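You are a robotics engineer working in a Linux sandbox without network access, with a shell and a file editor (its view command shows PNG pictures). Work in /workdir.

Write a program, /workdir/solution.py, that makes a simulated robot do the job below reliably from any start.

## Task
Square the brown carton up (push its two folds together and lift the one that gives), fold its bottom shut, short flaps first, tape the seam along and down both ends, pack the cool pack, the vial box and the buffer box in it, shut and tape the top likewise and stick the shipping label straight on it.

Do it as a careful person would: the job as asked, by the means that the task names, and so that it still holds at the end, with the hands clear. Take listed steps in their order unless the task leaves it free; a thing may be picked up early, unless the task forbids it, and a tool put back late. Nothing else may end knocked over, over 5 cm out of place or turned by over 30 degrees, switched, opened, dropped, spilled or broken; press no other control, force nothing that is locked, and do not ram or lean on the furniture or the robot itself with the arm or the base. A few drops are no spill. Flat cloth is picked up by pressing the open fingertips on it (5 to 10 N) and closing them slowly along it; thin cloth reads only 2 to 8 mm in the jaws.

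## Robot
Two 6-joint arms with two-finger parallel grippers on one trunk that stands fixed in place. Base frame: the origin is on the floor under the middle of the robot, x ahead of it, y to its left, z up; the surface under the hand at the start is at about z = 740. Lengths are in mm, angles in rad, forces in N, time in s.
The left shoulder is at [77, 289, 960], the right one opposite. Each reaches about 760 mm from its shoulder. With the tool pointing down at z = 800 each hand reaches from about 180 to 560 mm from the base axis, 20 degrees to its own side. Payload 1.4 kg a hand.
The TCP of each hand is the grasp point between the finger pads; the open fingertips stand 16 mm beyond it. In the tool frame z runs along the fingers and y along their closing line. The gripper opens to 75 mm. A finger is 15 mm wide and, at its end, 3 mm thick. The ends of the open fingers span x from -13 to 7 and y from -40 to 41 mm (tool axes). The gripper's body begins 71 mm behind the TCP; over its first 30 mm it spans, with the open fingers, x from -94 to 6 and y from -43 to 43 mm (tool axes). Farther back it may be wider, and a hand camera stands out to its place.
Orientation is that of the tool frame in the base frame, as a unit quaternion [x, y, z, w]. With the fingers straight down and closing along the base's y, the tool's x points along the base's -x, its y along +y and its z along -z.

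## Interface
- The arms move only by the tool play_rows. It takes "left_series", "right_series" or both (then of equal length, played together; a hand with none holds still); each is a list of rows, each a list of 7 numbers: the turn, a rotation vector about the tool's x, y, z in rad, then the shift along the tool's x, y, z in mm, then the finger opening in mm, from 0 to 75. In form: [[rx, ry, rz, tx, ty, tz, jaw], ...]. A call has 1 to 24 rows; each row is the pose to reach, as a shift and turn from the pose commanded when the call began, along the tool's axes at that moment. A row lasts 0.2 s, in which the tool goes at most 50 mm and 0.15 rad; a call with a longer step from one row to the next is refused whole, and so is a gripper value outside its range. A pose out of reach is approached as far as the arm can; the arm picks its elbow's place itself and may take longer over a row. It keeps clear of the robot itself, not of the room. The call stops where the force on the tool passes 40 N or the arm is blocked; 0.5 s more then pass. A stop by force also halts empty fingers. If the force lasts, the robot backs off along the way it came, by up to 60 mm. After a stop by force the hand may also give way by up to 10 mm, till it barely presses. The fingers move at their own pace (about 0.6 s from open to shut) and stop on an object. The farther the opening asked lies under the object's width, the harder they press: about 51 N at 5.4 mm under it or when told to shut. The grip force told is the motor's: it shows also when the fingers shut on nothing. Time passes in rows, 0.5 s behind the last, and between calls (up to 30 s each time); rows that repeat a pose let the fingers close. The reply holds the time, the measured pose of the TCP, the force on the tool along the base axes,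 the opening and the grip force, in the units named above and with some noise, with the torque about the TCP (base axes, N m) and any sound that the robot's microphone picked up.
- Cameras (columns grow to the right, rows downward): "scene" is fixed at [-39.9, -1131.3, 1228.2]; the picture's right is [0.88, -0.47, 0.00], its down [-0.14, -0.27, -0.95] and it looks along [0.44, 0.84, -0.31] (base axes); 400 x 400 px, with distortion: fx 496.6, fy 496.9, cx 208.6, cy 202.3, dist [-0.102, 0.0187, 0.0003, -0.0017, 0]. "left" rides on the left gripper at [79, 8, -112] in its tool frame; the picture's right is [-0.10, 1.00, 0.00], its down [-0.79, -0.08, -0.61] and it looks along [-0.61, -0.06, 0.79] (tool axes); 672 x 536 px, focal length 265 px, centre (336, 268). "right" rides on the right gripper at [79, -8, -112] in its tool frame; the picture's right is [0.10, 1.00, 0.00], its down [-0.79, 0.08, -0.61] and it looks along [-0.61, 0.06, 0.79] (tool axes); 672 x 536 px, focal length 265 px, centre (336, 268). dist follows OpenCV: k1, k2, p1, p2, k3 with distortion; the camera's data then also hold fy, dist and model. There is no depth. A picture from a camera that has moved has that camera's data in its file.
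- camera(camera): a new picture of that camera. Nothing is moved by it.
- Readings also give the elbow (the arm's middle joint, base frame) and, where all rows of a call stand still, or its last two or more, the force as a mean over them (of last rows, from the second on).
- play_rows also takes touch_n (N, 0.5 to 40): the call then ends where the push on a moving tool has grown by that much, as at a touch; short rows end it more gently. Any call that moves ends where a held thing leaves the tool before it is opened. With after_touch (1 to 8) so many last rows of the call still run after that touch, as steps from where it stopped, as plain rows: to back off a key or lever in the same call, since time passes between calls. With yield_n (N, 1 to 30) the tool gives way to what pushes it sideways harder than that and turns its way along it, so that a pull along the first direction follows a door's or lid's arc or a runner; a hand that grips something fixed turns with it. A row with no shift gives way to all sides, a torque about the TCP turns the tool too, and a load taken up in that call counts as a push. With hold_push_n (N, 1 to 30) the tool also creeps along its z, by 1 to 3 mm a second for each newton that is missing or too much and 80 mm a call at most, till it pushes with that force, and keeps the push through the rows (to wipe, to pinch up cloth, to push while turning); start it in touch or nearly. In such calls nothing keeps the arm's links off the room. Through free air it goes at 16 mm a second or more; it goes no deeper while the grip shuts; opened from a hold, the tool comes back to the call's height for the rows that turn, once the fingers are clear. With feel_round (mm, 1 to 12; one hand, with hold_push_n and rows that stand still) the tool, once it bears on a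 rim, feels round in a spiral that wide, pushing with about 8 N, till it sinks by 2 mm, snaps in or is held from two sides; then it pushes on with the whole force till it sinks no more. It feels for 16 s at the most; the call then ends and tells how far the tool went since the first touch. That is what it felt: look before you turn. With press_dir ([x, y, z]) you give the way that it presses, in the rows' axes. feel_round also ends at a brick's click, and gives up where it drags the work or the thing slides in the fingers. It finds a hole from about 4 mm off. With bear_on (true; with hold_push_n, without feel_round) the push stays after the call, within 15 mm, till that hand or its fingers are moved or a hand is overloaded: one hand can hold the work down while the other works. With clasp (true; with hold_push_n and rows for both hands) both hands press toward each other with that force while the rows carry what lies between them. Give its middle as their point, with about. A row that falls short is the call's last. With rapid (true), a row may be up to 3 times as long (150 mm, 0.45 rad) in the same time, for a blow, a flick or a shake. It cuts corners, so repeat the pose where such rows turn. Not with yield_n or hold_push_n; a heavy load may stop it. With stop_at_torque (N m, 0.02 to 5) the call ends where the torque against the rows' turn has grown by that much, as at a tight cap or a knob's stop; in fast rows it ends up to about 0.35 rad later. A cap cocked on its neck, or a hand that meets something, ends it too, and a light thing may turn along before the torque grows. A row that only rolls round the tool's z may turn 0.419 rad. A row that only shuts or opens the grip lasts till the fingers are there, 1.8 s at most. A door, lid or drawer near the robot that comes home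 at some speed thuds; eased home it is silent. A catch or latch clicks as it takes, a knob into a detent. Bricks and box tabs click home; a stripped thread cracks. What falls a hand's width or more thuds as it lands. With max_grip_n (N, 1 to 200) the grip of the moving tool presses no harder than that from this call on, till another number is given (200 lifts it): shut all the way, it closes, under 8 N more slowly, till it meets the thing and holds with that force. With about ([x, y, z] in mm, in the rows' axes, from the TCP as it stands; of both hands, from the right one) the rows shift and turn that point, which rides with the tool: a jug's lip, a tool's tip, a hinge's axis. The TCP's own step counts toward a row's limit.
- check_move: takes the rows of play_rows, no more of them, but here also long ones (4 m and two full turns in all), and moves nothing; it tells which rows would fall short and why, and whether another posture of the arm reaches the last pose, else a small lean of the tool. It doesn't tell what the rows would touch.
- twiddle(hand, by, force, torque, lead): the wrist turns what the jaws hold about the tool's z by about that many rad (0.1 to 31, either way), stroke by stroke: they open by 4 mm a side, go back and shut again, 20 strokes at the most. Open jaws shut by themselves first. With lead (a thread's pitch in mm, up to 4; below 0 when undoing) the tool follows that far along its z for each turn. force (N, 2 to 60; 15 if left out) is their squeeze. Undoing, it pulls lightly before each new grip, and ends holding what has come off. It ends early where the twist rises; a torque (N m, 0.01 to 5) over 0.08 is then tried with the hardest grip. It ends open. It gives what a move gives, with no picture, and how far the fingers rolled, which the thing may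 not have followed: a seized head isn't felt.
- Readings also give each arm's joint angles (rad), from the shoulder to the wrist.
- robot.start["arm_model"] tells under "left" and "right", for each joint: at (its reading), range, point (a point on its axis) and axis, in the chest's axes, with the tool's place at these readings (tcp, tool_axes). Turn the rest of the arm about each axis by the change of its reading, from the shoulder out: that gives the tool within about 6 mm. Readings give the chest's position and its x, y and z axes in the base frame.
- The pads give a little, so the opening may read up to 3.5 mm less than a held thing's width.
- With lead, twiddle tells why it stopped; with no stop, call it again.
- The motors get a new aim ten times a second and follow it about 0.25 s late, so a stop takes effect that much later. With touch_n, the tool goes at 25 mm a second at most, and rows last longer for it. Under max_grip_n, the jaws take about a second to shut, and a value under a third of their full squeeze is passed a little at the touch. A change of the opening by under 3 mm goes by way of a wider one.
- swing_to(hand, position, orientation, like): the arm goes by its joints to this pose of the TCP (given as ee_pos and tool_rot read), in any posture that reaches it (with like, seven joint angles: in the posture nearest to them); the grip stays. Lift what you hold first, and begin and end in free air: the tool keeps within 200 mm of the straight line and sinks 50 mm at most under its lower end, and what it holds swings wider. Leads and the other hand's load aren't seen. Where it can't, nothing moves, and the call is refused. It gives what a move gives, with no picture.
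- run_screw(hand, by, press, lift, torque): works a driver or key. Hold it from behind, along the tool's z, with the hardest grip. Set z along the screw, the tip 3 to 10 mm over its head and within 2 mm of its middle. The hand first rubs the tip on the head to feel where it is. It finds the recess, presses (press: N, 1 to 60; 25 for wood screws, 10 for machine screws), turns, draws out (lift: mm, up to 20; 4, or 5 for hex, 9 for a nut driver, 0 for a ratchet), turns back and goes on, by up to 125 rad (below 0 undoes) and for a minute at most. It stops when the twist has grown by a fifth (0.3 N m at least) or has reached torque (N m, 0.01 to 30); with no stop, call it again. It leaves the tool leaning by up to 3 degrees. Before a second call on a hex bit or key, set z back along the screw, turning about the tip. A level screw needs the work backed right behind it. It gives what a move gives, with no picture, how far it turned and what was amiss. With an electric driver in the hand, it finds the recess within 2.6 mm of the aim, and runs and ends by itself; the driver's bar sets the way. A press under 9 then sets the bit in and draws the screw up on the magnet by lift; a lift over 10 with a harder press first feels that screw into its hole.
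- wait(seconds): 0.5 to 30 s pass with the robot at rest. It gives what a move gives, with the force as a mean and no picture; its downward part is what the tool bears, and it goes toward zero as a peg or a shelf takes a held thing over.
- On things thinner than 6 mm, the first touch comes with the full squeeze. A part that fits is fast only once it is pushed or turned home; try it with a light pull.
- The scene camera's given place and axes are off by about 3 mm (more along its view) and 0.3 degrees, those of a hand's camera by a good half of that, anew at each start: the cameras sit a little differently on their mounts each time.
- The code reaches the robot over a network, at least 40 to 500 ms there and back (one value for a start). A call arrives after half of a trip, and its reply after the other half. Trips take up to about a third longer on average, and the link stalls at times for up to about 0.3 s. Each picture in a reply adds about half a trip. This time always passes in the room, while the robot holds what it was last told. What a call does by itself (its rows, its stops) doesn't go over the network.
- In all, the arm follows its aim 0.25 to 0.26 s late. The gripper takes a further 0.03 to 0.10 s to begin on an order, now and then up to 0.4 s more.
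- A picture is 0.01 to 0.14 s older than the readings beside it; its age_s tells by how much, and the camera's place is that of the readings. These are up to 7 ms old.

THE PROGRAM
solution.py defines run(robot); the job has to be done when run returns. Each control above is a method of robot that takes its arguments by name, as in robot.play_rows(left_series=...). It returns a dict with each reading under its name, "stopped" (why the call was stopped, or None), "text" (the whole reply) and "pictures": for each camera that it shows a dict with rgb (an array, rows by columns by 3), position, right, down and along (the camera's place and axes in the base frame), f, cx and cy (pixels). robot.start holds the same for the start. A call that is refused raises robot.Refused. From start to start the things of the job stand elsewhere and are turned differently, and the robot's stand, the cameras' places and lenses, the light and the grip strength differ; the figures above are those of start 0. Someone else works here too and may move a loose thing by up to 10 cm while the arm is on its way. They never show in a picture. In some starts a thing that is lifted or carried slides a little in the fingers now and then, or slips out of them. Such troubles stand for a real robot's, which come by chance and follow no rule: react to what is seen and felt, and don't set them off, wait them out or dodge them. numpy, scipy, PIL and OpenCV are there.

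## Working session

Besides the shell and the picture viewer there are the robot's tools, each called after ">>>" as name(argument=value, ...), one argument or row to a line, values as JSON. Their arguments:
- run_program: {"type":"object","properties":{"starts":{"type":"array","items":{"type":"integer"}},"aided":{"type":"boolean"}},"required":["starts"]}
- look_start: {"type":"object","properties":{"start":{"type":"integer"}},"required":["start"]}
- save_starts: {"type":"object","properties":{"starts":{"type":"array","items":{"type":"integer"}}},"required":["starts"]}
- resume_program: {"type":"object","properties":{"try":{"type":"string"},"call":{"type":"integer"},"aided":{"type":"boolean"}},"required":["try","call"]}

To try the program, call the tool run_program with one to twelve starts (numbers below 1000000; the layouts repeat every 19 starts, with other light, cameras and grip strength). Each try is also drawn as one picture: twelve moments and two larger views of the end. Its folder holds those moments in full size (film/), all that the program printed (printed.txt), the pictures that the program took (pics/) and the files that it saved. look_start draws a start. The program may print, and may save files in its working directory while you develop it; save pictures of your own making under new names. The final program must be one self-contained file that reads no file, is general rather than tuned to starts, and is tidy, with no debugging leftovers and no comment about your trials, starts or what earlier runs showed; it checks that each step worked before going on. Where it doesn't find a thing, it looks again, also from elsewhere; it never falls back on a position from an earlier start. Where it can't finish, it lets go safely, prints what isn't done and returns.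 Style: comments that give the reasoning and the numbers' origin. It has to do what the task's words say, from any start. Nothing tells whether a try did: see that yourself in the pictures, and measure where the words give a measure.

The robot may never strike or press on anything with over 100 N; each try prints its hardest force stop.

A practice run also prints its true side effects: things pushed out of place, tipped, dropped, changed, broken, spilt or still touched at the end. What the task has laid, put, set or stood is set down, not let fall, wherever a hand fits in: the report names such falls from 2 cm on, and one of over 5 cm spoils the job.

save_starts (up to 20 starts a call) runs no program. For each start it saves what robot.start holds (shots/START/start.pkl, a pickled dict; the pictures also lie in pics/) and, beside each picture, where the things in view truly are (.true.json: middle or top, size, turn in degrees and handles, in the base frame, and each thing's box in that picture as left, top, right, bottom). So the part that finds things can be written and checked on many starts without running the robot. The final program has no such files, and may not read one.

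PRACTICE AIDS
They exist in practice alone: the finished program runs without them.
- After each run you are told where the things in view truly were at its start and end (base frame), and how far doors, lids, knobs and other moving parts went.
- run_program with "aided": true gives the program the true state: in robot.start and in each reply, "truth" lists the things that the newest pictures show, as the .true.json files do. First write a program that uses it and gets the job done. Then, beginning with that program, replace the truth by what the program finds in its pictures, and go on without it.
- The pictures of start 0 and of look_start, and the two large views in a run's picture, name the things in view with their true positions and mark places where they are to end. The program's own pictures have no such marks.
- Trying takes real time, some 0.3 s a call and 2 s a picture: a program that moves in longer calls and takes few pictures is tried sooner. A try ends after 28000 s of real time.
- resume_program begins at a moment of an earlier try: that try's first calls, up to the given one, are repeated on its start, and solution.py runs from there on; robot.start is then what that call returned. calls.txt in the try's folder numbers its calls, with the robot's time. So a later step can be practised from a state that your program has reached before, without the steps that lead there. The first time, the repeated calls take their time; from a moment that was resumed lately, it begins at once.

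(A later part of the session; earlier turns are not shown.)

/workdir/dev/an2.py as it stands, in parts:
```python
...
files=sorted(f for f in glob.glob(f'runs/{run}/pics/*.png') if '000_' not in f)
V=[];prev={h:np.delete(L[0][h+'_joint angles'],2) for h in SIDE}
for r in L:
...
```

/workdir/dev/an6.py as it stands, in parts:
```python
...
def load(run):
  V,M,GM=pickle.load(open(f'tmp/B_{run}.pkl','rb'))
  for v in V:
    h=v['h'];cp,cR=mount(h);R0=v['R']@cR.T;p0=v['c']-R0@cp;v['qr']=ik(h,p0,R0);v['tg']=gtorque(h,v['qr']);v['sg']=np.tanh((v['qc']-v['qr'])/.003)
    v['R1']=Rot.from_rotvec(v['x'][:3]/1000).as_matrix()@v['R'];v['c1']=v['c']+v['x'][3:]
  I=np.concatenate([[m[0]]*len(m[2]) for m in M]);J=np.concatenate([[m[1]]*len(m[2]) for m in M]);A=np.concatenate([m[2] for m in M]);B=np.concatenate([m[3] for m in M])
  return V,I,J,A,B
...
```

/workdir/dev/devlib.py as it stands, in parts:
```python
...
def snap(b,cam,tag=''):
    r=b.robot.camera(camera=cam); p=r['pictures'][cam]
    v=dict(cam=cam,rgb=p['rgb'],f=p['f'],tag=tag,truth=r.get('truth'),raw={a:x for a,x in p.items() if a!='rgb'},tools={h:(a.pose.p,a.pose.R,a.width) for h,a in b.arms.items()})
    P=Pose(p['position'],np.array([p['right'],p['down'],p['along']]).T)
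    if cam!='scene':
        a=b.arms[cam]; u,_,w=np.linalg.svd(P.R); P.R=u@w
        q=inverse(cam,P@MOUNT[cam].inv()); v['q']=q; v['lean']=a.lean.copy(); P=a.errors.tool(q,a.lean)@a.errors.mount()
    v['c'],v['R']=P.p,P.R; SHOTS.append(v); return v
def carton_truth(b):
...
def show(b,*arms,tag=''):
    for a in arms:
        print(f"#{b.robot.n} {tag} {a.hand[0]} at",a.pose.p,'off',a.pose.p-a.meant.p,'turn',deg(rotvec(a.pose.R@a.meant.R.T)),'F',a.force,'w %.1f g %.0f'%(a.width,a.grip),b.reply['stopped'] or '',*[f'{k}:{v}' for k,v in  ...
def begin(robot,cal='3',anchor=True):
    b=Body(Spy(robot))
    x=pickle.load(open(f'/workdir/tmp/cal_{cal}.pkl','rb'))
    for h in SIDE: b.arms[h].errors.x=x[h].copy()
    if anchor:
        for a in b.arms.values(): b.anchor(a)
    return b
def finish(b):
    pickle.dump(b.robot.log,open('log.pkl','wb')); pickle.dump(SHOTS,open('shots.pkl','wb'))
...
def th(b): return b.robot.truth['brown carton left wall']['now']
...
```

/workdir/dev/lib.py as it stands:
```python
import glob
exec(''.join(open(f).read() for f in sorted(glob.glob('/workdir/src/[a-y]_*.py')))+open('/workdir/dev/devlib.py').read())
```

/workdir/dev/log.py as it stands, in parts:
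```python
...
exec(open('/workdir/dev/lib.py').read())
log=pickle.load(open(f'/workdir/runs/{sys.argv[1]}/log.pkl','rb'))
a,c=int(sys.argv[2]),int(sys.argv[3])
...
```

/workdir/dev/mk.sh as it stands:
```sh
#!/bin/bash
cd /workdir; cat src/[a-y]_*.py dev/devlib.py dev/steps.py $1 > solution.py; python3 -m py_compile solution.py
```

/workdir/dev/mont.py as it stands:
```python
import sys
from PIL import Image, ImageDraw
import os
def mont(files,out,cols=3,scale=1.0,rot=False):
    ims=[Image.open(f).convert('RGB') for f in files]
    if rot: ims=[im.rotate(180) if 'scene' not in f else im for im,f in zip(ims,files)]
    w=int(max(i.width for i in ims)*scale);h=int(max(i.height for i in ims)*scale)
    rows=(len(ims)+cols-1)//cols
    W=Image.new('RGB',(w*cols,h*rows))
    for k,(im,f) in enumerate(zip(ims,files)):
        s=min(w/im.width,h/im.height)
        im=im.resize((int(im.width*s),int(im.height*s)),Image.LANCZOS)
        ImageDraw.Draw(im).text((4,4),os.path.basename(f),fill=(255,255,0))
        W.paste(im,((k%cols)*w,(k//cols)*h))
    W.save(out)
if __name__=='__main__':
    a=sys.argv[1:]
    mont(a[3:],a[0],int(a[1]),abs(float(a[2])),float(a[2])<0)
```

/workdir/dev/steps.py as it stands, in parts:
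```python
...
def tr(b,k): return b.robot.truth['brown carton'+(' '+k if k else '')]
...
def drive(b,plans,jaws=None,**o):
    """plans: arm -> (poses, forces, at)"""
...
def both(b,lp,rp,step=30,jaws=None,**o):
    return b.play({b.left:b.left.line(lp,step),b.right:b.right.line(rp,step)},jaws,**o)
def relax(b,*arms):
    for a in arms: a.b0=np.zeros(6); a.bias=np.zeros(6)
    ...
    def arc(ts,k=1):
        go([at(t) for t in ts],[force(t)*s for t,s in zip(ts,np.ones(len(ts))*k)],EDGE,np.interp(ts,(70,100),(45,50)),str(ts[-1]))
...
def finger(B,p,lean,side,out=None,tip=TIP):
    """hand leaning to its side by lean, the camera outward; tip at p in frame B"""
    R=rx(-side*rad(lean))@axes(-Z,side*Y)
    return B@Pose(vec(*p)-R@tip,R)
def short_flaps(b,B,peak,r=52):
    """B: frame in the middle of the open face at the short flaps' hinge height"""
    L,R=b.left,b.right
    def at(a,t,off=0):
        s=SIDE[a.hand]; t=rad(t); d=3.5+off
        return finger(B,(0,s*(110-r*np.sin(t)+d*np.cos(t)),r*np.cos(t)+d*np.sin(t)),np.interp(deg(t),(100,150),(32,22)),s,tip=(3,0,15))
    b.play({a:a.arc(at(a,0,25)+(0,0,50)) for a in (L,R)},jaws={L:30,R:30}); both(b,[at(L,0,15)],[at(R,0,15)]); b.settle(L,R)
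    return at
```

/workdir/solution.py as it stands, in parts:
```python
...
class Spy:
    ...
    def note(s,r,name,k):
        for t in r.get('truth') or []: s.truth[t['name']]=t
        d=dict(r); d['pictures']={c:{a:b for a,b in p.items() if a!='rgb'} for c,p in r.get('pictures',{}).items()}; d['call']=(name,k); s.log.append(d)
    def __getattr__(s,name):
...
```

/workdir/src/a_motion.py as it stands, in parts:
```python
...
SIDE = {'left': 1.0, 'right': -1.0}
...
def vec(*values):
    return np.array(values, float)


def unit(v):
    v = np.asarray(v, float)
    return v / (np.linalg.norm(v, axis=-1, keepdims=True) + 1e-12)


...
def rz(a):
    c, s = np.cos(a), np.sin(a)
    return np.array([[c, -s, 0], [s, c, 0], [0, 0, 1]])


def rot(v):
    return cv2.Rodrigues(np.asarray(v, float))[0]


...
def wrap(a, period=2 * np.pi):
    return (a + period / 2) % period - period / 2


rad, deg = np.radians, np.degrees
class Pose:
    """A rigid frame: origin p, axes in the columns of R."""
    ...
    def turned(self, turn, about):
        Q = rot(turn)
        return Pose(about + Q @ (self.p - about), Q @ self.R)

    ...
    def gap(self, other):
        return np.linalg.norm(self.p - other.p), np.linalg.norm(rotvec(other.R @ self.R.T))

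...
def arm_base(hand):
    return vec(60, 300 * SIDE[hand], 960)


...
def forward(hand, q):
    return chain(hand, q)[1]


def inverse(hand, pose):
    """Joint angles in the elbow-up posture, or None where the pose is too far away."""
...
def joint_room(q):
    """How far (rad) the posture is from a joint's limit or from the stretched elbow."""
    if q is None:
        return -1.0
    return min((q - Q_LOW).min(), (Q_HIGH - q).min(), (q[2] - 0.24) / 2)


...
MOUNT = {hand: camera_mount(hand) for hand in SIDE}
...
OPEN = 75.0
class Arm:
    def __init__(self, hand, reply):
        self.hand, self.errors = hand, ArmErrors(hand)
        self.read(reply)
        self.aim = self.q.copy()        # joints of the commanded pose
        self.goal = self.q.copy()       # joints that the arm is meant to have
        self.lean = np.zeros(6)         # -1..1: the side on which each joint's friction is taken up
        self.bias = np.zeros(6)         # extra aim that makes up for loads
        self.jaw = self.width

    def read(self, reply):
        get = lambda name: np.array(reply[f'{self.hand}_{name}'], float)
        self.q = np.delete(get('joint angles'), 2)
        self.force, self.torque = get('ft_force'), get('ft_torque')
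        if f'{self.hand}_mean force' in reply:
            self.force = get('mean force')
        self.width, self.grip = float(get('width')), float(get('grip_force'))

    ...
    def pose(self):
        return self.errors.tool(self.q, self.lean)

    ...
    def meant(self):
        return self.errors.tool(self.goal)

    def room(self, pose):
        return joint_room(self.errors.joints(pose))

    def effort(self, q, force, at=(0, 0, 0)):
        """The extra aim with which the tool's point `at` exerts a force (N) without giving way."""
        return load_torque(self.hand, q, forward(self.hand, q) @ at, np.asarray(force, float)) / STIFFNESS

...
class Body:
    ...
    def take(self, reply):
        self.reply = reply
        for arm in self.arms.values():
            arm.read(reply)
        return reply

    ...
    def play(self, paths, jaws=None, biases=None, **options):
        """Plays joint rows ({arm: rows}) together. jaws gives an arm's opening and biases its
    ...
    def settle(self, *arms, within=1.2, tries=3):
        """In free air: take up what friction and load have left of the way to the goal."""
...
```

>>> resume_program(
  try="014_start7",
  call=24,
  aided=true,
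)

```text
start 7: the program ran to its end; ended at 140 s after 50 calls; force stops 0; side effects: none; picture: runs/021_start7/film.png
truly, at the start (base frame, mm): brown carton middle [415.0, 75.0, 742.0], turned -90.0 degrees; cool pack middle [554.0, 380.0, 752.0], turned 157.0 degrees; brown carton inside top [370.0, 75.0, 818.0], turned -90.0 degrees; vial box middle [370.0, 260.0, 760.0], turned -2.0 degrees; buffer box middle [502.0, 255.0, 758.0], turned -47.0 degrees; shipping label middle [600.0, -225.0, 815.0], turned -90.0 degrees; brown carton back bottom flap middle [326.0, -75.0, 751.0], turned to 0.0 degrees (shut 90.0, open 0.0); brown carton left bottom flap middle [330.0, 110.0, 748.0], turned to 0.0 degrees (shut 90.0, open 0.0); brown carton back wall middle [415.0, -75.0, 751.0], turned to 178.0 degrees (shut 90.0, open 0.0); brown carton front bottom flap middle [326.0, 75.0, 742.0], turned to 0.0 degrees (shut 90.0, open 0.0); brown carton left wall middle [415.0, 110.0, 748.0], turned to 2.0 degrees (shut 90.0, open 0.0); brown carton back top flap middle [504.0, -75.0, 751.0], turned to 0.0 degrees (shut 90.0, open 0.0); brown carton left top flap middle [500.0, 110.0, 748.0], turned to 0.0 degrees (shut 90.0, open 0.0); brown carton front top flap middle [504.0, 75.0, 742.0], turned to 0.0 degrees (shut 90.0, open 0.0); red tape gun middle [439.0, -351.0, 769.0], turned 10.0 degrees; label feeder middle [626.0, -225.0, 777.0], turned -90.0 degrees
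truly, at the end (base frame, mm): brown carton middle [313.0, -1.0, 866.0], turned -90.0 degrees; cool pack middle [554.0, 380.0, 752.0], turned 157.0 degrees; vial box middle [300.0, 448.0, 760.0], turned 0.0 degrees; buffer box middle [429.0, 452.0, 758.0], turned 1.0 degrees; shipping label middle [600.0, -225.0, 815.0], turned -90.0 degrees; brown carton right bottom flap middle [390.0, -112.0, 951.0], turned to 0.0 degrees (shut 90.0, open 0.0); brown carton left bottom flap middle [390.0, 111.0, 951.0], turned to 0.0 degrees (shut 90.0, open 0.0); brown carton right wall middle [390.0, -112.0, 866.0], turned to 90.2 degrees (shut 90.0, open 0.0); brown carton left wall middle [390.0, 111.0, 866.0], turned to 90.2 degrees (shut 90.0, open 0.0); brown carton left top flap middle [390.0, 111.0, 782.0], turned to 0.0 degrees (shut 90.0, open 0.0); brown carton right top flap middle [390.0, -112.0, 782.0], turned to -0.0 degrees (shut 90.0, open 0.0); brown carton back bottom flap middle [467.0, 0.0, 955.0], turned to 0.0 degrees (shut 90.0, open 0.0); brown carton front bottom flap middle [313.0, -1.0, 955.0], turned to 0.3 degrees (shut 90.0, open 0.0); brown carton back wall middle [467.0, 0.0, 866.0], turned to 89.8 degrees (shut 90.0, open 0.0); red tape gun middle [439.0, -351.0, 769.0], turned 10.0 degrees; brown carton front top flap middle [313.0, -1.0, 778.0], turned to -0.9 degrees (shut 90.0, open 0.0)
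truly, parts that move: brown carton back bottom flap turns from 90 (shut) to 0 (open) degrees: 0 at the start, 0 to 0 on the way, 0 at the end; brown carton left bottom flap turns from 90 (shut) to 0 (open) degrees: 0 at the start, 0 to 0 on the way, 0 at the end; brown carton back wall turns from 90 (shut) to 0 (open) degrees: 178 at the start, 45 to 178 on the way, 89.8 at the end; brown carton front bottom flap turns from 90 (shut) to 0 (open) degrees: 0 at the start, 0 to 0.3 on the way, 0.3 at the end; brown carton left wall turns from 90 (shut) to 0 (open) degrees: 2 at the start, 2 to 135 on the way, 90.2 at the end; brown carton back top flap turns from 90 (shut) to 0 (open) degrees: 0 at the start, 0 to 4.5 on the way, 1.6 at the end; brown carton left top flap turns from 90 (shut) to 0 (open) degrees: 0 at the start, 0 to 0 on the way, 0 at the end; brown carton front top flap turns from 90 (shut) to 0 (open) degrees: 0 at the start, -0.9 to 0.3 on the way, -0.9 at the end
 [3.4 1.2 1.6] F [ -1.  -18.6   1.9] w 0.3 g 43 
#24 46 th 46.1 span 344.0 r at [ 382.  -177.   862.1] off [-2.5 10.4 -0.6] turn [1.9 0.9 1. ] F [ 0.4 -3.8 -1.3] w 0.3 g 44 
rest 14.2 [382.0, 39.0, 742.0]
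#29 15 th 14.2 span 375.1 r at [ 385.7 -235.1  774.5] off [-1.8 17.2  1.7] turn [3.3 0.1 1.1] F [ 0.8 -2.6  0.7] w 50.3 g 1 
#30 44.0 th 41.9 span 353.5 r at [ 386.8 -201.3  840. ] off [-0.2 15.  -0.5] turn [2.8 0.1 0.7] F [-1.1 -4.5 -2.4] w 50.3 g 0 
#31 75.0 th 69.2 span 317.0 r at [ 385.6 -145.2  883.9] off [-0.3  3.5 -2.9] turn [ 0.7  0.5 -0. ] F [-4.6 -6.1  1.4] w 50.3 g 0 
#32 108.0 th 103.0 span 249.5 r at [383.4 -60.  893.5] off [-1.1  3.6  3.3] turn [ 0.6 -0.1  0.6] F [-2.8 -3.5  7.2] w 50.1 g 0 
free 102.5 [383.0, 38.0, 742.0]
#34 th 129.0 [383.0, 50.0, 742.0] r at [379.5 -14.6 846.4] off [ -4.2  -1.2 -17. ] turn [-0.7  1.5 -0.1] F [-5.4 -7.6  1.1] w 50.1 g 0 
[ -4.4 -18.7 103.1]
#35 th 135.0 [386.0, 57.0, 742.0] r at [382.9   6.6 836.9] off [ -0.2 -13.5  12.6] turn [-2.8  0.6 -0.3] F [ -5.2 -10.6   8.4] w 50.5 g 0 
[-0.4  2.2 91.7]
rest l 84.9 | b 95.1 | bottom l0 f0 b0 | top l0 f0 b0 | carton [386.0, 58.0, 742.0] y-88 t0 | carton inside [341.0, 57.0, 818.0] y-88 tNone
l 84.9 | b 95.1 | r 84.9 | bottom l0 r0 f0 b0 | top l0 f0 b0 | carton [386.0, 58.0, 742.0] y-88 t0 | carton inside [341.0, 57.0, 818.0] y-88 tNone
flip from call 38
#45  l at [371.5 185.9 825.2] off [ 3.1  6.1 -0.3] turn [ 0.9 -0.9  1.6] F [-2.9 12.9  2. ] w 74.7 g 0 
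#45  r at [385.  -69.8 827.9] off [ 8.1 -5.1  2.4] turn [ 0.1 -1.  -1.3] F [ -1.  -13.2   3.5] w 75.0 g 0 
#46  l at [397.7 128.7 911.1] off [-1.3  6.4 -7.3] turn [ 2.6 -1.9 -1.6] F [-2.2 10.4 -1.3] w 75.2 g 0 
#46  r at [ 397.2 -126.7  914. ] off [-1.8 -4.4 -4.3] turn [-1.9 -1.   1.6] F [-5.6 -7.4  0. ] w 75.1 g 0 
l 89.9 | b 90.1 | r 89.9 | bottom l0 r0 f0 b0 | top l0 f0 b0 | carton [310.0, 0.0, 892.0] y-90 t92 | carton inside [388.0, 0.0, 935.0] y-90 tNone
#47  l at [399.  127.9 883.1] off [0.  5.6 6.2] turn [ 0.4 -0.6 -0.3] F [-1.7 11.4  5.6] w 75.2 g 0 
#47  r at [ 397.8 -127.2  887.5] off [-1.1 -4.9 10.6] turn [ 0.6 -0.2 -0.3] F [ -1.3 -11.8   6.2] w 75.1 g 0 
#48  l at [399.6 154.9 880. ] off [ 0.7 -2.4  0.1] turn [ 0.3 -0.9 -0.7] F [-1.3 -1.   0.2] w 75.2 g 0 
#48  r at [ 400.  -155.7  882.1] off [1.1 1.6 2.2] turn [ 0.3 -0.1  0.2] F [-3.3  2.  -1.6] w 75.1 g 0 
l 90.2 | b 89.8 | r 90.2 | bottom l0 r0 f0 b0 | top l0 f0 b1 | carton [313.0, -1.0, 866.0] y-90 t90 | carton inside [390.0, -1.0, 911.0] y-90 tNone
```

```bash
cd /workdir; ls runs/021_start7/film; tail -3 runs/021_start7/calls.txt; python3 dev/mont.py tmp/m.png 3 1 runs/021_start7/film/{05,06,07,08,09,10}*.png
```

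```text
00_38s.png
01_50s.png
02_56s.png
03_68s.png
04_80s.png
05_87s.png
06_99s.png
07_105s.png
08_114s.png
09_129s.png
10_137s.png
11_140s.png
72 138.2 s play_rows
73 139.8 s play_rows
74 140.1 s camera
```

View /workdir/tmp/m.png

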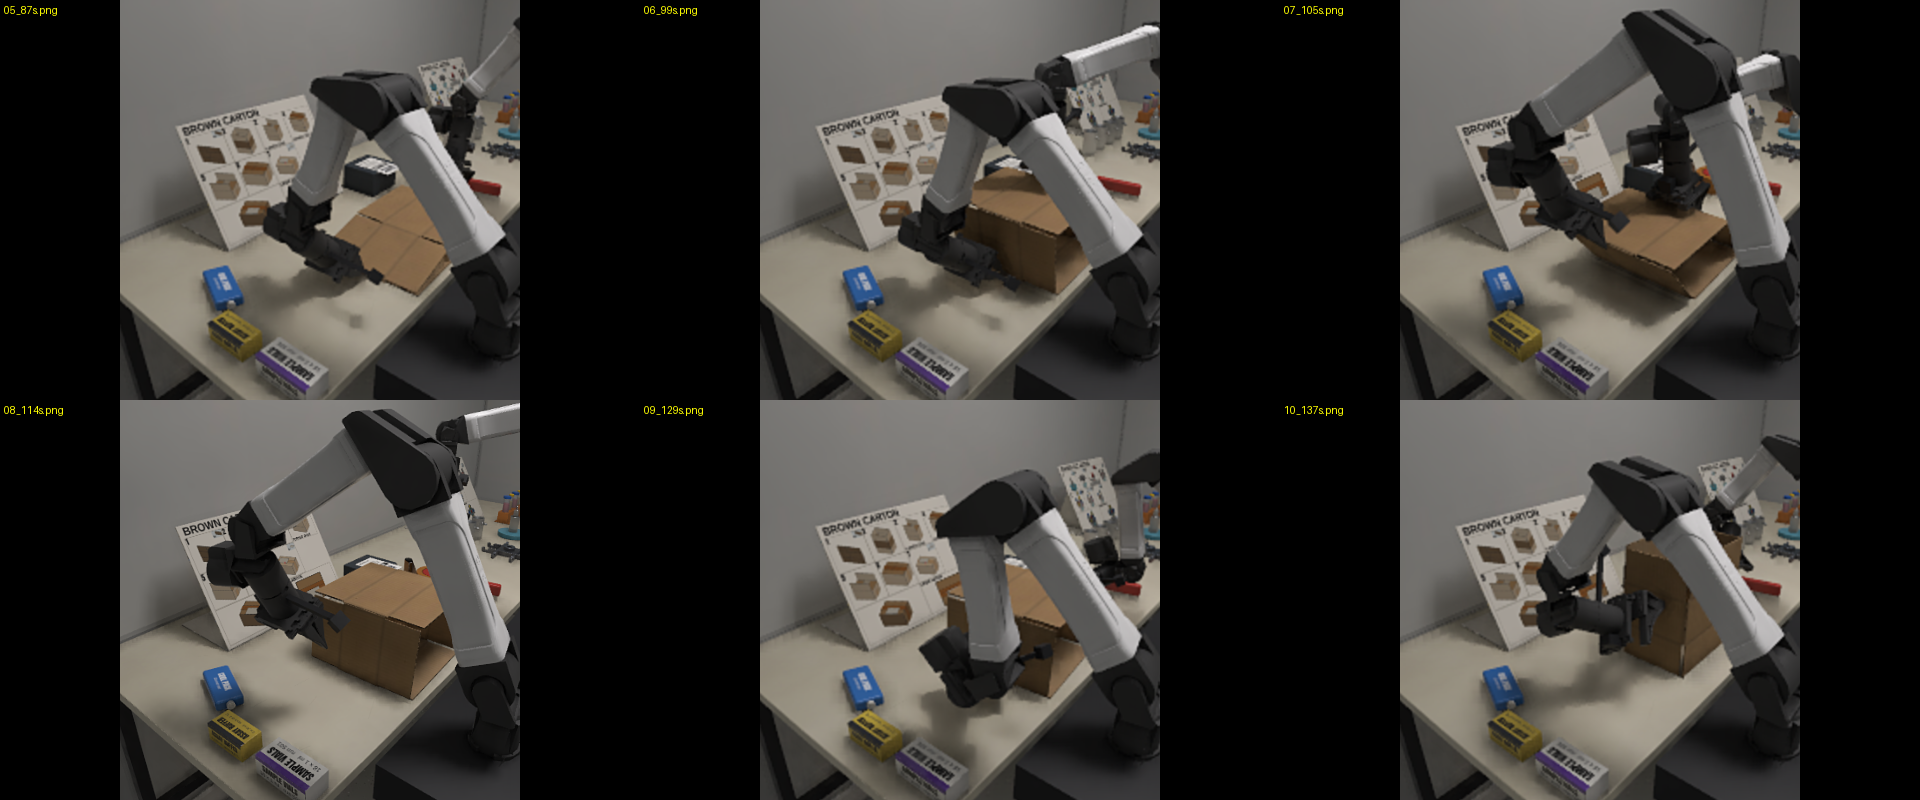

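```bash
cd /workdir; python3 - <<'E'
s=open('dev/steps.py').read()
i=s.index("def short_flaps")
s=s[:i]+'''def box_frame(b):
    t,i=tr(b,''),tr(b,'inside'); return Pose((*i['top'][:2],t['centre'][2]+47),rz(wrap(rad(t['yaw']+90),np.pi)))
def flaps(b,end): return [tr(b,f'{k} {end} flap')['now'] for k in ('left','right','front','back')]
def short_flaps(b,B,peak,end,t0=0,hold=0,r=52):
    """B: frame in the middle of the open face at the short flaps' hinge height"""
    L,R=b.left,b.right; arms=(L,R); AT=vec(4,0,15)
    def at(a,t,off=0):
        s=SIDE[a.hand]; t=rad(t); d=3.5+off
        return finger(B,(0,s*(110-r*np.sin(t)+d*np.cos(t)),r*np.cos(t)+d*np.sin(t)),np.interp(deg(t),(100,150),(32,22)),s,tip=AT)
    def force(a,t,k):
        f=k*np.interp(t,(t0,t0+45),(.5,3)); t=rad(min(t,110)); return B.R@(0,-SIDE[a.hand]*f*np.cos(t),-f*np.sin(t))
    b.play({a:a.arc(at(a,0,25)+(0,0,60)) for a in arms},jaws={L:30,R:30}); both(b,[at(L,t0,15)],[at(R,t0,15)],15); b.settle(L,R); L.b0,R.b0=L.bias.copy(),R.bias.copy()
    def go(ts,k=1):
        drive(b,{a:([at(a,t) for t in ts],[force(a,t,k) for t in ts],AT) for a in arms}); show(b,L,tag=f'{ts[-1]} {flaps(b,end)} {th(b)}'); print('      R',R.pose.p-R.meant.p,R.force,tr(b,'inside')['top'])
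    for a,c in ((t0,min(peak,70)),(min(peak,70),peak)):
        if c>a: go(np.linspace(a,c,int((c-a)/5)+2))
    if hold: b.take(b.robot.wait(seconds=hold))
    go(np.linspace(peak,max(peak-70,0),12),0)
    relax(b,L,R); both(b,[L.meant+(0,25,60)],[R.meant+(0,-25,60)]); print('rest',flaps(b,end))
'''
open('dev/steps.py','w').write(s)
E
cat > dev/e14.py <<'E'
def run(robot):
    b=begin(robot,'7');L,R=b.left,b.right
    try:
        snap(b,'scene'); print(carton_truth(b))
        both(b,[L.meant+(0,30,120)],[R.meant+(0,-30,120)])
        for peak,hold in ((90,0),(90,20),(120,0),(150,0)):
            short_flaps(b,box_frame(b),peak,'bottom',min(flaps(b,'bottom')[:2]),hold)
        b.take(b.robot.wait(seconds=15)); print(flaps(b,'bottom')); snap(b,'left'); snap(b,'right')
    except Exception as e: print(repr(e))
    finish(b)
E
dev/mk.sh dev/e14.py
```

```text
(no output)
```

>>> resume_program(
  try="021_start7",
  call=74,
  aided=true,
)

```text
start 7: the program ran to its end; ended at 141 s after 3 calls; force stops 0; side effects: none; picture: runs/022_start7/film.png
truly, at the start (base frame, mm): brown carton middle [415.0, 75.0, 742.0], turned -90.0 degrees; cool pack middle [554.0, 380.0, 752.0], turned 157.0 degrees; brown carton inside top [370.0, 75.0, 818.0], turned -90.0 degrees; vial box middle [370.0, 260.0, 760.0], turned -2.0 degrees; buffer box middle [502.0, 255.0, 758.0], turned -47.0 degrees; shipping label middle [600.0, -225.0, 815.0], turned -90.0 degrees; brown carton back bottom flap middle [326.0, -75.0, 751.0], turned to 0.0 degrees (shut 90.0, open 0.0); brown carton left bottom flap middle [330.0, 110.0, 748.0], turned to 0.0 degrees (shut 90.0, open 0.0); brown carton back wall middle [415.0, -75.0, 751.0], turned to 178.0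 degrees (shut 90.0, open 0.0); brown carton front bottom flap middle [326.0, 75.0, 742.0], turned to 0.0 degrees (shut 90.0, open 0.0); brown carton left wall middle [415.0, 110.0, 748.0], turned to 2.0 degrees (shut 90.0, open 0.0); brown carton back top flap middle [504.0, -75.0, 751.0], turned to 0.0 degrees (shut 90.0, open 0.0); brown carton left top flap middle [500.0, 110.0, 748.0], turned to 0.0 degrees (shut 90.0, open 0.0); brown carton front top flap middle [504.0, 75.0, 742.0], turned to 0.0 degrees (shut 90.0, open 0.0); red tape gun middle [439.0, -351.0, 769.0], turned 10.0 degrees; label feeder middle [626.0, -225.0, 777.0], turned -90.0 degrees
truly, at the end (base frame, mm): brown carton middle [311.0, -1.0, 866.0], turned -90.0 degrees; cool pack middle [554.0, 380.0, 752.0], turned 157.0 degrees; vial box middle [300.0, 448.0, 760.0], turned 0.0 degrees; buffer box middle [429.0, 452.0, 758.0], turned 1.0 degrees; shipping label middle [600.0, -225.0, 815.0], turned -90.0 degrees; brown carton right bottom flap middle [389.0, -113.0, 951.0], turned to 0.0 degrees (shut 90.0, open 0.0); brown carton left bottom flap middle [387.0, 111.0, 951.0], turned to 0.0 degrees (shut 90.0, open 0.0); brown carton right wall middle [389.0, -113.0, 866.0], turned to 89.6 degrees (shut 90.0, open 0.0); brown carton left wall middle [387.0, 111.0, 866.0], turned to 89.6 degrees (shut 90.0, open 0.0); brown carton right top flap middle [389.0, -113.0, 782.0], turned to -0.0 degrees (shut 90.0, open 0.0); brown carton left top flap middle [387.0, 111.0, 782.0], turned to 0.0 degrees (shut 90.0, open 0.0); brown carton back bottom flap middle [465.0, -1.0, 955.0], turned to 0.0 degrees (shut 90.0, open 0.0); brown carton front bottom flap middle [311.0, -1.0, 955.0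], turned to 0.3 degrees (shut 90.0, open 0.0); brown carton back wall middle [465.0, -1.0, 866.0], turned to 90.4 degrees (shut 90.0, open 0.0); red tape gun middle [439.0, -351.0, 769.0], turned 10.0 degrees; brown carton front top flap middle [310.0, -1.0, 778.0], turned to -1.1 degrees (shut 90.0, open 0.0)
truly, parts that move: brown carton back bottom flap turns from 90 (shut) to 0 (open) degrees: 0 at the start, 0 to 0 on the way, 0 at the end; brown carton left bottom flap turns from 90 (shut) to 0 (open) degrees: 0 at the start, 0 to 0 on the way, 0 at the end; brown carton back wall turns from 90 (shut) to 0 (open) degrees: 178 at the start, 45 to 178 on the way, 90.4 at the end; brown carton front bottom flap turns from 90 (shut) to 0 (open) degrees: 0 at the start, 0 to 0.3 on the way, 0.3 at the end; brown carton left wall turns from 90 (shut) to 0 (open) degrees: 2 at the start, 2 to 135 on the way, 89.6 at the end; brown carton back top flap turns from 90 (shut) to 0 (open) degrees: 0 at the start, 0 to 2.4 on the way, 1.5 at the end; brown carton left top flap turns from 90 (shut) to 0 (open) degrees: 0 at the start, 0 to 0 on the way, 0 at the end; brown carton front top flap turns from 90 (shut) to 0 (open) degrees: 0 at the start, -2 to 0.3 on the way, -1.1 at the end
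l 89.6 | b 90.4 | r 89.6 | bottom l0 r0 f0 b0 | top l0 r0 | carton [311.0, -1.0, 866.0] y-90 t90 | carton inside [388.0, 0.0, 911.0] y-90 tNone
Failed('the left arm does not reach [ 392.  211. 1061.]')
```

```bash
cd /workdir; python3 - <<'E'
s=open('src/a_motion.py').read()
s=s.replace('''    def effort(self''','''    def eased(self, pose, room=0.08):
        """The pose, with the wrist leaned toward the shoulder as far as reaching it needs."""
        axis = unit(np.cross(pose.p - arm_base(self.hand), Z))
        for lean in rad(np.arange(0, 61, 4)):
            leaned = pose.turned(axis * lean, pose.p)
            if self.room(leaned) > room:
                return leaned
        return pose

    def effort(self''')
open('src/a_motion.py','w').write(s)
s=open('dev/steps.py').read()
s=s.replace("a.arc(at(a,0,25)+(0,0,60))","a.arc(a.eased(at(a,0,25)+(0,0,20)))").replace("both(b,[L.meant+(0,25,60)],[R.meant+(0,-25,60)]); print('rest',flaps","both(b,[L.eased(at(L,0,25)+(0,0,20))],[R.eased(at(R,0,25)+(0,0,20))]); print('rest',flaps")
open('dev/steps.py','w').write(s)
E
sed -i 's/both(b,\[L.meant+(0,30,120)\],\[R.meant+(0,-30,120)\])/both(b,[L.meant+(0,30,0)],[R.meant+(0,-30,0)])/' dev/e14.py; dev/mk.sh dev/e14.py
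cat > tmp/t.py <<'E'
exec(open('/workdir/dev/lib.py').read()); exec(open('/workdir/dev/steps.py').read())
B=Pose((388,0,913)); r=52
for t in (0,45,90,120,150):
    s=1;d=3.5;T=rad(t)
    P=finger(B,(0,s*(110-r*np.sin(T)+d*np.cos(T)),r*np.cos(T)+d*np.sin(T)),np.interp(t,(100,150),(32,22)),s,tip=(4,0,15)); print(t,deg(inverse('left',P)))
E
python3 tmp/t.py
```

```text
0 [ 21.8  14.1  89.6  63.2  60.5 -64.8]
45 [ 27.2  16.9  89.2  58.   61.9 -58.7]
90 [ 29.6  19.2  94.3  49.3  62.6 -56.1]
120 [ 30.6  21.6  96.3  47.   66.2 -56.2]
150 [ 30.8  23.6  97.1  47.6  71.2 -57.2]
```

>>> resume_program(
  try="021_start7",
  call=74,
  aided=true,
)

```text
start 7: the program ran to its end; ended at 141 s after 4 calls; force stops 0; side effects: none; picture: runs/023_start7/film.png
truly, at the start (base frame, mm): brown carton middle [415.0, 75.0, 742.0], turned -90.0 degrees; cool pack middle [554.0, 380.0, 752.0], turned 157.0 degrees; brown carton inside top [370.0, 75.0, 818.0], turned -90.0 degrees; vial box middle [370.0, 260.0, 760.0], turned -2.0 degrees; buffer box middle [502.0, 255.0, 758.0], turned -47.0 degrees; shipping label middle [600.0, -225.0, 815.0], turned -90.0 degrees; brown carton back bottom flap middle [326.0, -75.0, 751.0], turned to 0.0 degrees (shut 90.0, open 0.0); brown carton left bottom flap middle [330.0, 110.0, 748.0], turned to 0.0 degrees (shut 90.0, open 0.0); brown carton back wall middle [415.0, -75.0, 751.0], turned to 178.0 degrees (shut 90.0, open 0.0); brown carton front bottom flap middle [326.0, 75.0, 742.0], turned to 0.0 degrees (shut 90.0, open 0.0); brown carton left wall middle [415.0, 110.0, 748.0], turned to 2.0 degrees (shut 90.0, open 0.0); brown carton back top flap middle [504.0, -75.0, 751.0], turned to 0.0 degrees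 (shut 90.0, open 0.0); brown carton left top flap middle [500.0, 110.0, 748.0], turned to 0.0 degrees (shut 90.0, open 0.0); brown carton front top flap middle [504.0, 75.0, 742.0], turned to 0.0 degrees (shut 90.0, open 0.0); red tape gun middle [439.0, -351.0, 769.0], turned 10.0 degrees; label feeder middle [626.0, -225.0, 777.0], turned -90.0 degrees
truly, at the end (base frame, mm): brown carton middle [311.0, -1.0, 866.0], turned -90.0 degrees; cool pack middle [554.0, 380.0, 752.0], turned 157.0 degrees; vial box middle [300.0, 448.0, 760.0], turned 0.0 degrees; buffer box middle [429.0, 452.0, 758.0], turned 1.0 degrees; shipping label middle [600.0, -225.0, 815.0], turned -90.0 degrees; brown carton right bottom flap middle [389.0, -113.0, 951.0], turned to 0.0 degrees (shut 90.0, open 0.0); brown carton left bottom flap middle [387.0, 111.0, 951.0], turned to 0.0 degrees (shut 90.0, open 0.0); brown carton right wall middle [389.0, -113.0, 866.0], turned to 89.6 degrees (shut 90.0, open 0.0); brown carton left wall middle [387.0, 111.0, 866.0], turned to 89.6 degrees (shut 90.0, open 0.0); brown carton right top flap middle [389.0, -113.0, 782.0], turned to -0.0 degrees (shut 90.0, open 0.0); brown carton left top flap middle [387.0, 111.0, 782.0], turned to 0.0 degrees (shut 90.0, open 0.0); brown carton back bottom flap middle [465.0, -1.0, 955.0], turned to 0.0 degrees (shut 90.0, open 0.0); brown carton front bottom flap middle [311.0, -1.0, 955.0], turned to 0.3 degrees (shut 90.0, open 0.0); brown carton back wall middle [465.0, -1.0, 866.0], turned to 90.4 degrees (shut 90.0, open 0.0); red tape gun middle [439.0, -351.0, 769.0], turned 10.0 degrees; brown carton front top flap middle [310.0, -1.0, 778.0], turned to -1.1 degrees (shut 90.0, open 0.0)
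truly, parts that move: brown carton back bottom flap turns from 90 (shut) to 0 (open) degrees: 0 at the start, 0 to 0 on the way, 0 at the end; brown carton left bottom flap turns from 90 (shut) to 0 (open) degrees: 0 at the start, 0 to 0 on the way, 0 at the end; brown carton back wall turns from 90 (shut) to 0 (open) degrees: 178 at the start, 90.4 to 178 on the way, 90.4 at the end; brown carton front bottom flap turns from 90 (shut) to 0 (open) degrees: 0 at the start, 0 to 0.3 on the way, 0.3 at the end; brown carton left wall turns from 90 (shut) to 0 (open) degrees: 2 at the start, 2 to 89.6 on the way, 89.6 at the end; brown carton back top flap turns from 90 (shut) to 0 (open) degrees: 0 at the start, 0 to 0 on the way, 0 at the end; brown carton left top flap turns from 90 (shut) to 0 (open) degrees: 0 at the start, 0 to 0 on the way, 0 at the end; brown carton front top flap turns from 90 (shut) to 0 (open) degrees: 0 at the start, -1.1 to 0 on the way, -1.1 at the end
l 89.6 | b 90.4 | r 89.6 | bottom l0 r0 f0 b0 | top l0 r0 f-1 | carton [311.0, -1.0, 866.0] y-90 t90
Refused('75.2 is not a number from 0 to 75')
```

```bash
cd /workdir; python3 - <<'E'
s=open('src/a_motion.py').read()
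s=s.replace("self.jaw = self.width","self.jaw = float(np.clip(self.width, 0, OPEN))")
open('src/a_motion.py','w').write(s)
E
cat > dev/dry.py <<'E'
"""dry.py RUN [index]: plays solution.py on an ideal robot that starts from that run's logged state"""
import sys,pickle,os
src=open('/workdir/solution.py').read(); exec(src)
log=pickle.load(open(f'/workdir/runs/{sys.argv[1]}/log.pkl','rb')); n=int(sys.argv[2]) if len(sys.argv)>2 else len(log)-1
class Fake:
    class Refused(Exception): pass
    def __init__(s):
        s.d={};T={}
        for d in log[:n+1]:
            s.d.update({k:v for k,v in d.items() if k not in('pictures','call','truth')})
            for t in d.get('truth') or []: T[t['name']]=t
        s.d['truth']=list(T.values()); s.d['stopped']=None; s.d['pictures']={}; s.start=dict(s.d); s.t=0
        s.P={h:forward(h,np.delete(s.d[h+'_joint angles'],2)) for h in SIDE}
    def put(s,h,P):
        q=inverse(h,P); assert joint_room(q)>-0.01,(h,P.p); s.P[h]=P; s.d[h+'_joint angles']=np.insert(q,2,0).tolist()
    def play_rows(s,**k):
        for h in SIDE:
            rows=k.get(h+'_series')
            if rows is None: continue
            assert 1<=len(rows)<=24; P0=last=s.P[h]
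            for r in rows:
                P=P0@Pose(r[3:6],rot(r[:3])); g=last.gap(P); assert g[0]<=50 and g[1]<=.15 and 0<=r[6]<=75,(g,r); s.put(h,P); last=P
            s.d[h+'_width']=rows[-1][6]; m=len(rows)
        s.t+=.2*m+.8; return dict(s.d)
    def swing_to(s,hand,position,orientation,like=None): s.put(hand,Pose(position,Rotation.from_quat(orientation).as_matrix())); return dict(s.d)
    def wait(s,seconds): s.t+=seconds; return dict(s.d)
    def camera(s,camera):
        C=s.P[camera]@MOUNT[camera] if camera!='scene' else Pose()
        return dict(s.d,pictures={camera:dict(rgb=np.zeros((536,672,3),np.uint8),f=265,position=C.p,right=C.R[:,0],down=C.R[:,1],along=C.R[:,2])})
os.chdir('/workdir/tmp'); show=lambda *a,**k:None; _p=print
def print(*a,**k):
    if a and isinstance(a[0],str) and ('Error' in a[0] or 'Failed' in a[0] or 'Refused' in a[0] or 'Trace' in a[0] or '-v' in sys.argv): _p(*a,**k)
f=Fake(); run(f); _p('dry ok, t=%.0f'%f.t)
E
dev/mk.sh dev/e14.py; python3 dev/dry.py 021_start7
```

```text
dry ok, t=111
```

>>> resume_program(
  try="021_start7",
  call=74,
  aided=true,
)

```text
start 7: the program ran to its end; ended at 142 s after 4 calls; force stops 0; side effects: none; picture: runs/024_start7/film.png
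truly, at the start (base frame, mm): brown carton middle [415.0, 75.0, 742.0], turned -90.0 degrees; cool pack middle [554.0, 380.0, 752.0], turned 157.0 degrees; brown carton inside top [370.0, 75.0, 818.0], turned -90.0 degrees; vial box middle [370.0, 260.0, 760.0], turned -2.0 degrees; buffer box middle [502.0, 255.0, 758.0], turned -47.0 degrees; shipping label middle [600.0, -225.0, 815.0], turned -90.0 degrees; brown carton back bottom flap middle [326.0, -75.0, 751.0], turned to 0.0 degrees (shut 90.0, open 0.0); brown carton left bottom flap middle [330.0, 110.0, 748.0], turned to 0.0 degrees (shut 90.0, open 0.0); brown carton back wall middle [415.0, -75.0, 751.0], turned to 178.0 degrees (shut 90.0, open 0.0); brown carton front bottom flap middle [326.0, 75.0, 742.0], turned to 0.0 degrees (shut 90.0, open 0.0); brown carton left wall middle [415.0, 110.0, 748.0], turned to 2.0 degrees (shut 90.0, open 0.0); brown carton back top flap middle [504.0, -75.0, 751.0], turned to 0.0 degrees (shut 90.0, open 0.0); brown carton left top flap middle [500.0, 110.0, 748.0], turned to 0.0 degrees (shut 90.0, open 0.0); brown carton front top flap middle [504.0, 75.0, 742.0], turned to 0.0 degrees (shut 90.0, open 0.0); red tape gun middle [439.0, -351.0, 769.0], turned 10.0 degrees; label feeder middle [626.0, -225.0, 777.0], turned -90.0 degrees
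truly, at the end (base frame, mm): brown carton middle [311.0, -1.0, 866.0], turned -90.0 degrees; cool pack middle [554.0, 380.0, 752.0], turned 157.0 degrees; vial box middle [300.0, 448.0, 760.0], turned 0.0 degrees; buffer box middle [429.0, 452.0, 758.0], turned 1.0 degrees; shipping label middle [600.0, -225.0, 815.0], turned -90.0 degrees; brown carton right bottom flap middle [389.0, -113.0, 951.0], turned to 0.0 degrees (shut 90.0, open 0.0); brown carton left bottom flap middle [387.0, 111.0, 951.0], turned to 0.0 degrees (shut 90.0, open 0.0); brown carton right wall middle [389.0, -113.0, 866.0], turned to 89.6 degrees (shut 90.0, open 0.0); brown carton left wall middle [387.0, 111.0, 866.0], turned to 89.6 degrees (shut 90.0, open 0.0); brown carton right top flap middle [389.0, -113.0, 782.0], turned to -0.0 degrees (shut 90.0, open 0.0); brown carton left top flap middle [387.0, 111.0, 782.0], turned to 0.0 degrees (shut 90.0, open 0.0); brown carton back bottom flap middle [465.0, -1.0, 955.0], turned to 0.0 degrees (shut 90.0, open 0.0); brown carton front bottom flap middle [311.0, -1.0, 955.0], turned to 0.3 degrees (shut 90.0, open 0.0); red tape gun middle [439.0, -351.0, 769.0], turned 10.0 degrees; brown carton back wall middle [465.0, -1.0, 866.0], turned to 90.4 degrees (shut 90.0, open 0.0); brown carton back top flap middle [464.0, -1.0, 778.0], turned to 1.5 degrees (shut 90.0, open 0.0)
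truly, parts that move: brown carton back bottom flap turns from 90 (shut) to 0 (open) degrees: 0 at the start, 0 to 0 on the way, 0 at the end; brown carton left bottom flap turns from 90 (shut) to 0 (open) degrees: 0 at the start, 0 to 0 on the way, 0 at the end; brown carton back wall turns from 90 (shut) to 0 (open) degrees: 178 at the start, 90.4 to 178 on the way, 90.4 at the end; brown carton front bottom flap turns from 90 (shut) to 0 (open) degrees: 0 at the start, 0 to 0.3 on the way, 0.3 at the end; brown carton left wall turns from 90 (shut) to 0 (open) degrees: 2 at the start, 2 to 89.6 on the way, 89.6 at the end; brown carton back top flap turns from 90 (shut) to 0 (open) degrees: 0 at the start, 0 to 1.5 on the way, 1.5 at the end; brown carton left top flap turns from 90 (shut) to 0 (open) degrees: 0 at the start, 0 to 0 on the way, 0 at the end; brown carton front top flap turns from 90 (shut) to 0 (open) degrees: 0 at the start, -1.1 to 0 on the way, -1.1 at the end
l 89.6 | b 90.4 | r 89.6 | bottom l0 r0 f0 b0 | top l0 r0 f-1 | carton [311.0, -1.0, 866.0] y-90 t90
KeyError('brown carton inside')
```

```bash
cd /workdir; python3 - <<'E'
s=open('dev/steps.py').read()
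s=s.replace("t,i=tr(b,''),tr(b,'inside'); return Pose((*i['top'][:2],t['centre'][2]+47),rz(wrap(rad(t['yaw']+90),np.pi)))","l,r=vec(*tr(b,'left wall')['centre']),vec(*tr(b,'right wall')['centre']); d=l-r; return Pose((l+r)/2+(0,0,47),rz(wrap(np.arctan2(d[1],d[0])-np.pi/2,np.pi)))")
s=s.replace("R.force,tr(b,'inside')['top'])","R.force,box_frame(b).p)")
open('dev/steps.py','w').write(s)
E
dev/mk.sh dev/e14.py; python3 dev/dry.py 021_start7
```

```text
dry ok, t=111
```

>>> resume_program(
  try="021_start7",
  call=74,
  aided=true,
)

```text
start 7: the program ran to its end; ended at 248 s after 44 calls; force stops 0; side effects: none; picture: runs/025_start7/film.png
truly, at the start (base frame, mm): brown carton middle [415.0, 75.0, 742.0], turned -90.0 degrees; cool pack middle [554.0, 380.0, 752.0], turned 157.0 degrees; brown carton inside top [370.0, 75.0, 818.0], turned -90.0 degrees; vial box middle [370.0, 260.0, 760.0], turned -2.0 degrees; buffer box middle [502.0, 255.0, 758.0], turned -47.0 degrees; shipping label middle [600.0, -225.0, 815.0], turned -90.0 degrees; brown carton back bottom flap middle [326.0, -75.0, 751.0], turned to 0.0 degrees (shut 90.0, open 0.0); brown carton left bottom flap middle [330.0, 110.0, 748.0], turned to 0.0 degrees (shut 90.0, open 0.0); brown carton back wall middle [415.0, -75.0, 751.0], turned to 178.0 degrees (shut 90.0, open 0.0); brown carton front bottom flap middle [326.0, 75.0, 742.0], turned to 0.0 degrees (shut 90.0, open 0.0); brown carton left wall middle [415.0, 110.0, 748.0], turned to 2.0 degrees (shut 90.0, open 0.0); brown carton back top flap middle [504.0, -75.0, 751.0], turned to 0.0 degrees (shut 90.0, open 0.0); brown carton left top flap middle [500.0, 110.0, 748.0], turned to 0.0 degrees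 (shut 90.0, open 0.0); brown carton front top flap middle [504.0, 75.0, 742.0], turned to 0.0 degrees (shut 90.0, open 0.0); red tape gun middle [439.0, -351.0, 769.0], turned 10.0 degrees; label feeder middle [626.0, -225.0, 777.0], turned -90.0 degrees
truly, at the end (base frame, mm): brown carton middle [311.0, -2.0, 866.0], turned -89.0 degrees; cool pack middle [554.0, 380.0, 752.0], turned 157.0 degrees; brown carton inside top [388.0, -1.0, 911.0], turned -89.0 degrees; vial box middle [300.0, 448.0, 760.0], turned 0.0 degrees; buffer box middle [429.0, 452.0, 758.0], turned 1.0 degrees; shipping label middle [600.0, -225.0, 815.0], turned -90.0 degrees; brown carton left bottom flap middle [386.0, 73.0, 923.0], turned to 75.9 degrees (shut 90.0, open 0.0); brown carton right bottom flap middle [390.0, -77.0, 922.0], turned to 77.4 degrees (shut 90.0, open 0.0); brown carton right wall middle [390.0, -114.0, 866.0], turned to 89.0 degrees (shut 90.0, open 0.0); brown carton left wall middle [386.0, 110.0, 866.0], turned to 89.0 degrees (shut 90.0, open 0.0); brown carton front bottom flap middle [311.0, -2.0, 955.0], turned to 0.2 degrees (shut 90.0, open 0.0); brown carton back bottom flap middle [465.0, -2.0, 955.0], turned to 0.0 degrees (shut 90.0, open 0.0); brown carton back wall middle [465.0, -2.0, 866.0], turned to 91.0 degrees (shut 90.0, open 0.0); brown carton right top flap middle [390.0, -114.0, 782.0], turned to -0.0 degrees (shut 90.0, open 0.0); brown carton left top flap middle [386.0, 110.0, 782.0], turned to 0.0 degrees (shut 90.0, open 0.0); brown carton front top flap middle [311.0, -2.0, 778.0], turned to 0.1 degrees (shut 90.0, open 0.0)
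truly, parts that move: brown carton back bottom flap turns from 90 (shut) to 0 (open) degrees: 0 at the start, 0 to 0 on the way, 0 at the end; brown carton left bottom flap turns from 90 (shut) to 0 (open) degrees: 0 at the start, 0 to 142.9 on the way, 75.9 at the end; brown carton back wall turns from 90 (shut) to 0 (open) degrees: 178 at the start, 90.4 to 178 on the way, 91 at the end; brown carton front bottom flap turns from 90 (shut) to 0 (open) degrees: 0 at the start, 0 to 0.3 on the way, 0.2 at the end; brown carton left wall turns from 90 (shut) to 0 (open) degrees: 2 at the start, 2 to 89.6 on the way, 89 at the end; brown carton back top flap turns from 90 (shut) to 0 (open) degrees: 0 at the start, 0 to 0 on the way, 0 at the end; brown carton left top flap turns from 90 (shut) to 0 (open) degrees: 0 at the start, 0 to 0 on the way, 0 at the end; brown carton front top flap turns from 90 (shut) to 0 (open) degrees: 0 at the start, -1.1 to 0.1 on the way, 0.1 at the end
f-1 | carton [311.0, -1.0, 866.0] y-90 t90
#11 70.0 [65.5, 67.3, 0.3, 0.0] 89.4 l at [385.1  77.  948.3] off [-2.1 11.1 -0.5] turn [1.8 0.6 1.2] F [2.7 2.6 6.5] w 30.1 g 0 
      R [ -1.7 -11.8  -2.2] [ 1.7 -3.   7.2] [389.  -2. 913.]
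#12 90.0 [92.2, 94.7, 0.3, 0.0] 89.4 l at [386.1  72.6 931. ] off [-1.3 11.  -0.4] turn [1.6 0.6 1.4] F [-2.7  3.   6.3] w 29.9 g 0 
      R [ -1.  -12.3  -2.1] [-0.1 -2.5  6.2] [389.  -2. 913.]
#13 20.0 [46.9, 48.3, 0.2, 0.0] 89.3 l at [385.5  98.3 977.1] off [-1.4 -0.8 -0.8] turn [ 0.   0.3 -0.1] F [ 0.5 -1.6 -1.5] w 30.2 g 0 
      R [0.1 2.3 1.3] [ 0.5  1.6 -2.9] [389.  -2. 913.]
rest [46.9, 48.3, 0.2, 0.0]
#20 70.0 [70.6, 71.4, 0.2, 0.0] 89.3 l at [387.1  65.7 949.6] off [-0.6  0.8  0.7] turn [-0.4 -0.   0.1] F [1.3 1.6 3.8] w 30.2 g 0 
      R [-0.2 -0.6 -0.3] [ 2.3 -0.2  4.2] [389.  -2. 913.]
#21 90.0 [90.8, 93.2, 0.2, 0.0] 89.3 l at [387.5  62.4 932.4] off [-0.2  1.8  1.1] turn [ 0.1 -0.1  0.5] F [0.1 0.9 4.7] w 30.2 g 0 
      R [-0.6 -1.6 -2. ] [ 0.7 -1.6  5.1] [389.  -2. 913.]
#23 20.0 [54.4, 56.0, 0.2, 0.0] 89.2 l at [387.   96.8 980.2] off [-0.1 -1.3  2.3] turn [ 0.  -0.5 -0. ] F [ 0.1 -2.1 -2.2] w 30.2 g 0 
      R [-0.6  1.   1.6] [ 0.1  1.1 -3.4] [388.  -2. 913.]
rest [54.4, 56.0, 0.2, 0.0]
#29 70.0 [70.6, 71.6, 0.2, 0.0] 89.2 l at [385.3  65.8 949.9] off [-1.4  0.9  1.1] turn [-0.1 -0.1  0.1] F [ 1.3 -0.4  3.8] w 30.2 g 0 
      R [-0.5 -0.7 -0.9] [ 0.6 -1.2  2.9] [388.  -2. 913.]
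#30 120.0 [118.5, 121.2, 0.2, 0.0] 89.2 l at [386.4  63.1 904.7] off [-0.3 -1.7 -0.5] turn [-0.8 -0.3  0.2] F [-0.2  1.   3.4] w 30.2 g 0 
      R [ 0.1  1.1 -2.6] [-2.6  0.2  3.1] [388.  -2. 913.]
#31 50.0 [62.9, 64.3, 0.2, 0.0] 89.2 l at [385.1  72.7 966. ] off [-1.4 -2.4  2. ] turn [-0.3 -0.2 -0.1] F [-1.9 -1.1 -4. ] w 30.2 g 0 
      R [-1.5  2.6  1.5] [-1.1  0.2 -1.9] [388.  -2. 913.]
rest [62.9, 64.3, 0.2, 0.0]
#38 70.0 [71.4, 72.7, 0.2, 0.0] 89.1 l at [387.2  65.6 949.3] off [0.5 0.6 0.4] turn [-0.1 -0.1  0.2] F [1.8 0.2 3.5] w 30.2 g 0 
      R [ 0.7 -1.6 -2.1] [ 0.7 -0.2  1.1] [388.  -2. 913.]
#39 150.0 [142.9, 146.0, 0.2, 0.0] 89.1 l at [383.6  74.7 883.9] off [-2.8 -6.3 -1.3] turn [-1.5  0.5 -0.7] F [-0.5 -1.5  2.4] w 30.2 g 0 
      R [-2.9  3.8 -4. ] [2.8 3.  3.4] [388.  -2. 913.]
#40 80.0 [79.7, 81.1, 0.2, 0.0] 89.0 l at [387.1  59.3 943.7] off [ 0.4 -2.7  3.4] turn [-0.7 -0.4 -0.4] F [ 1.8 -1.7 -0.7] w 30.2 g 0 
      R [0.8 1.5 0.8] [-3.  -0.1 -3. ] [388.  -2. 913.]
rest [75.9, 77.4, 0.2, 0.0]
[75.9, 77.4, 0.2, 0.0]
```

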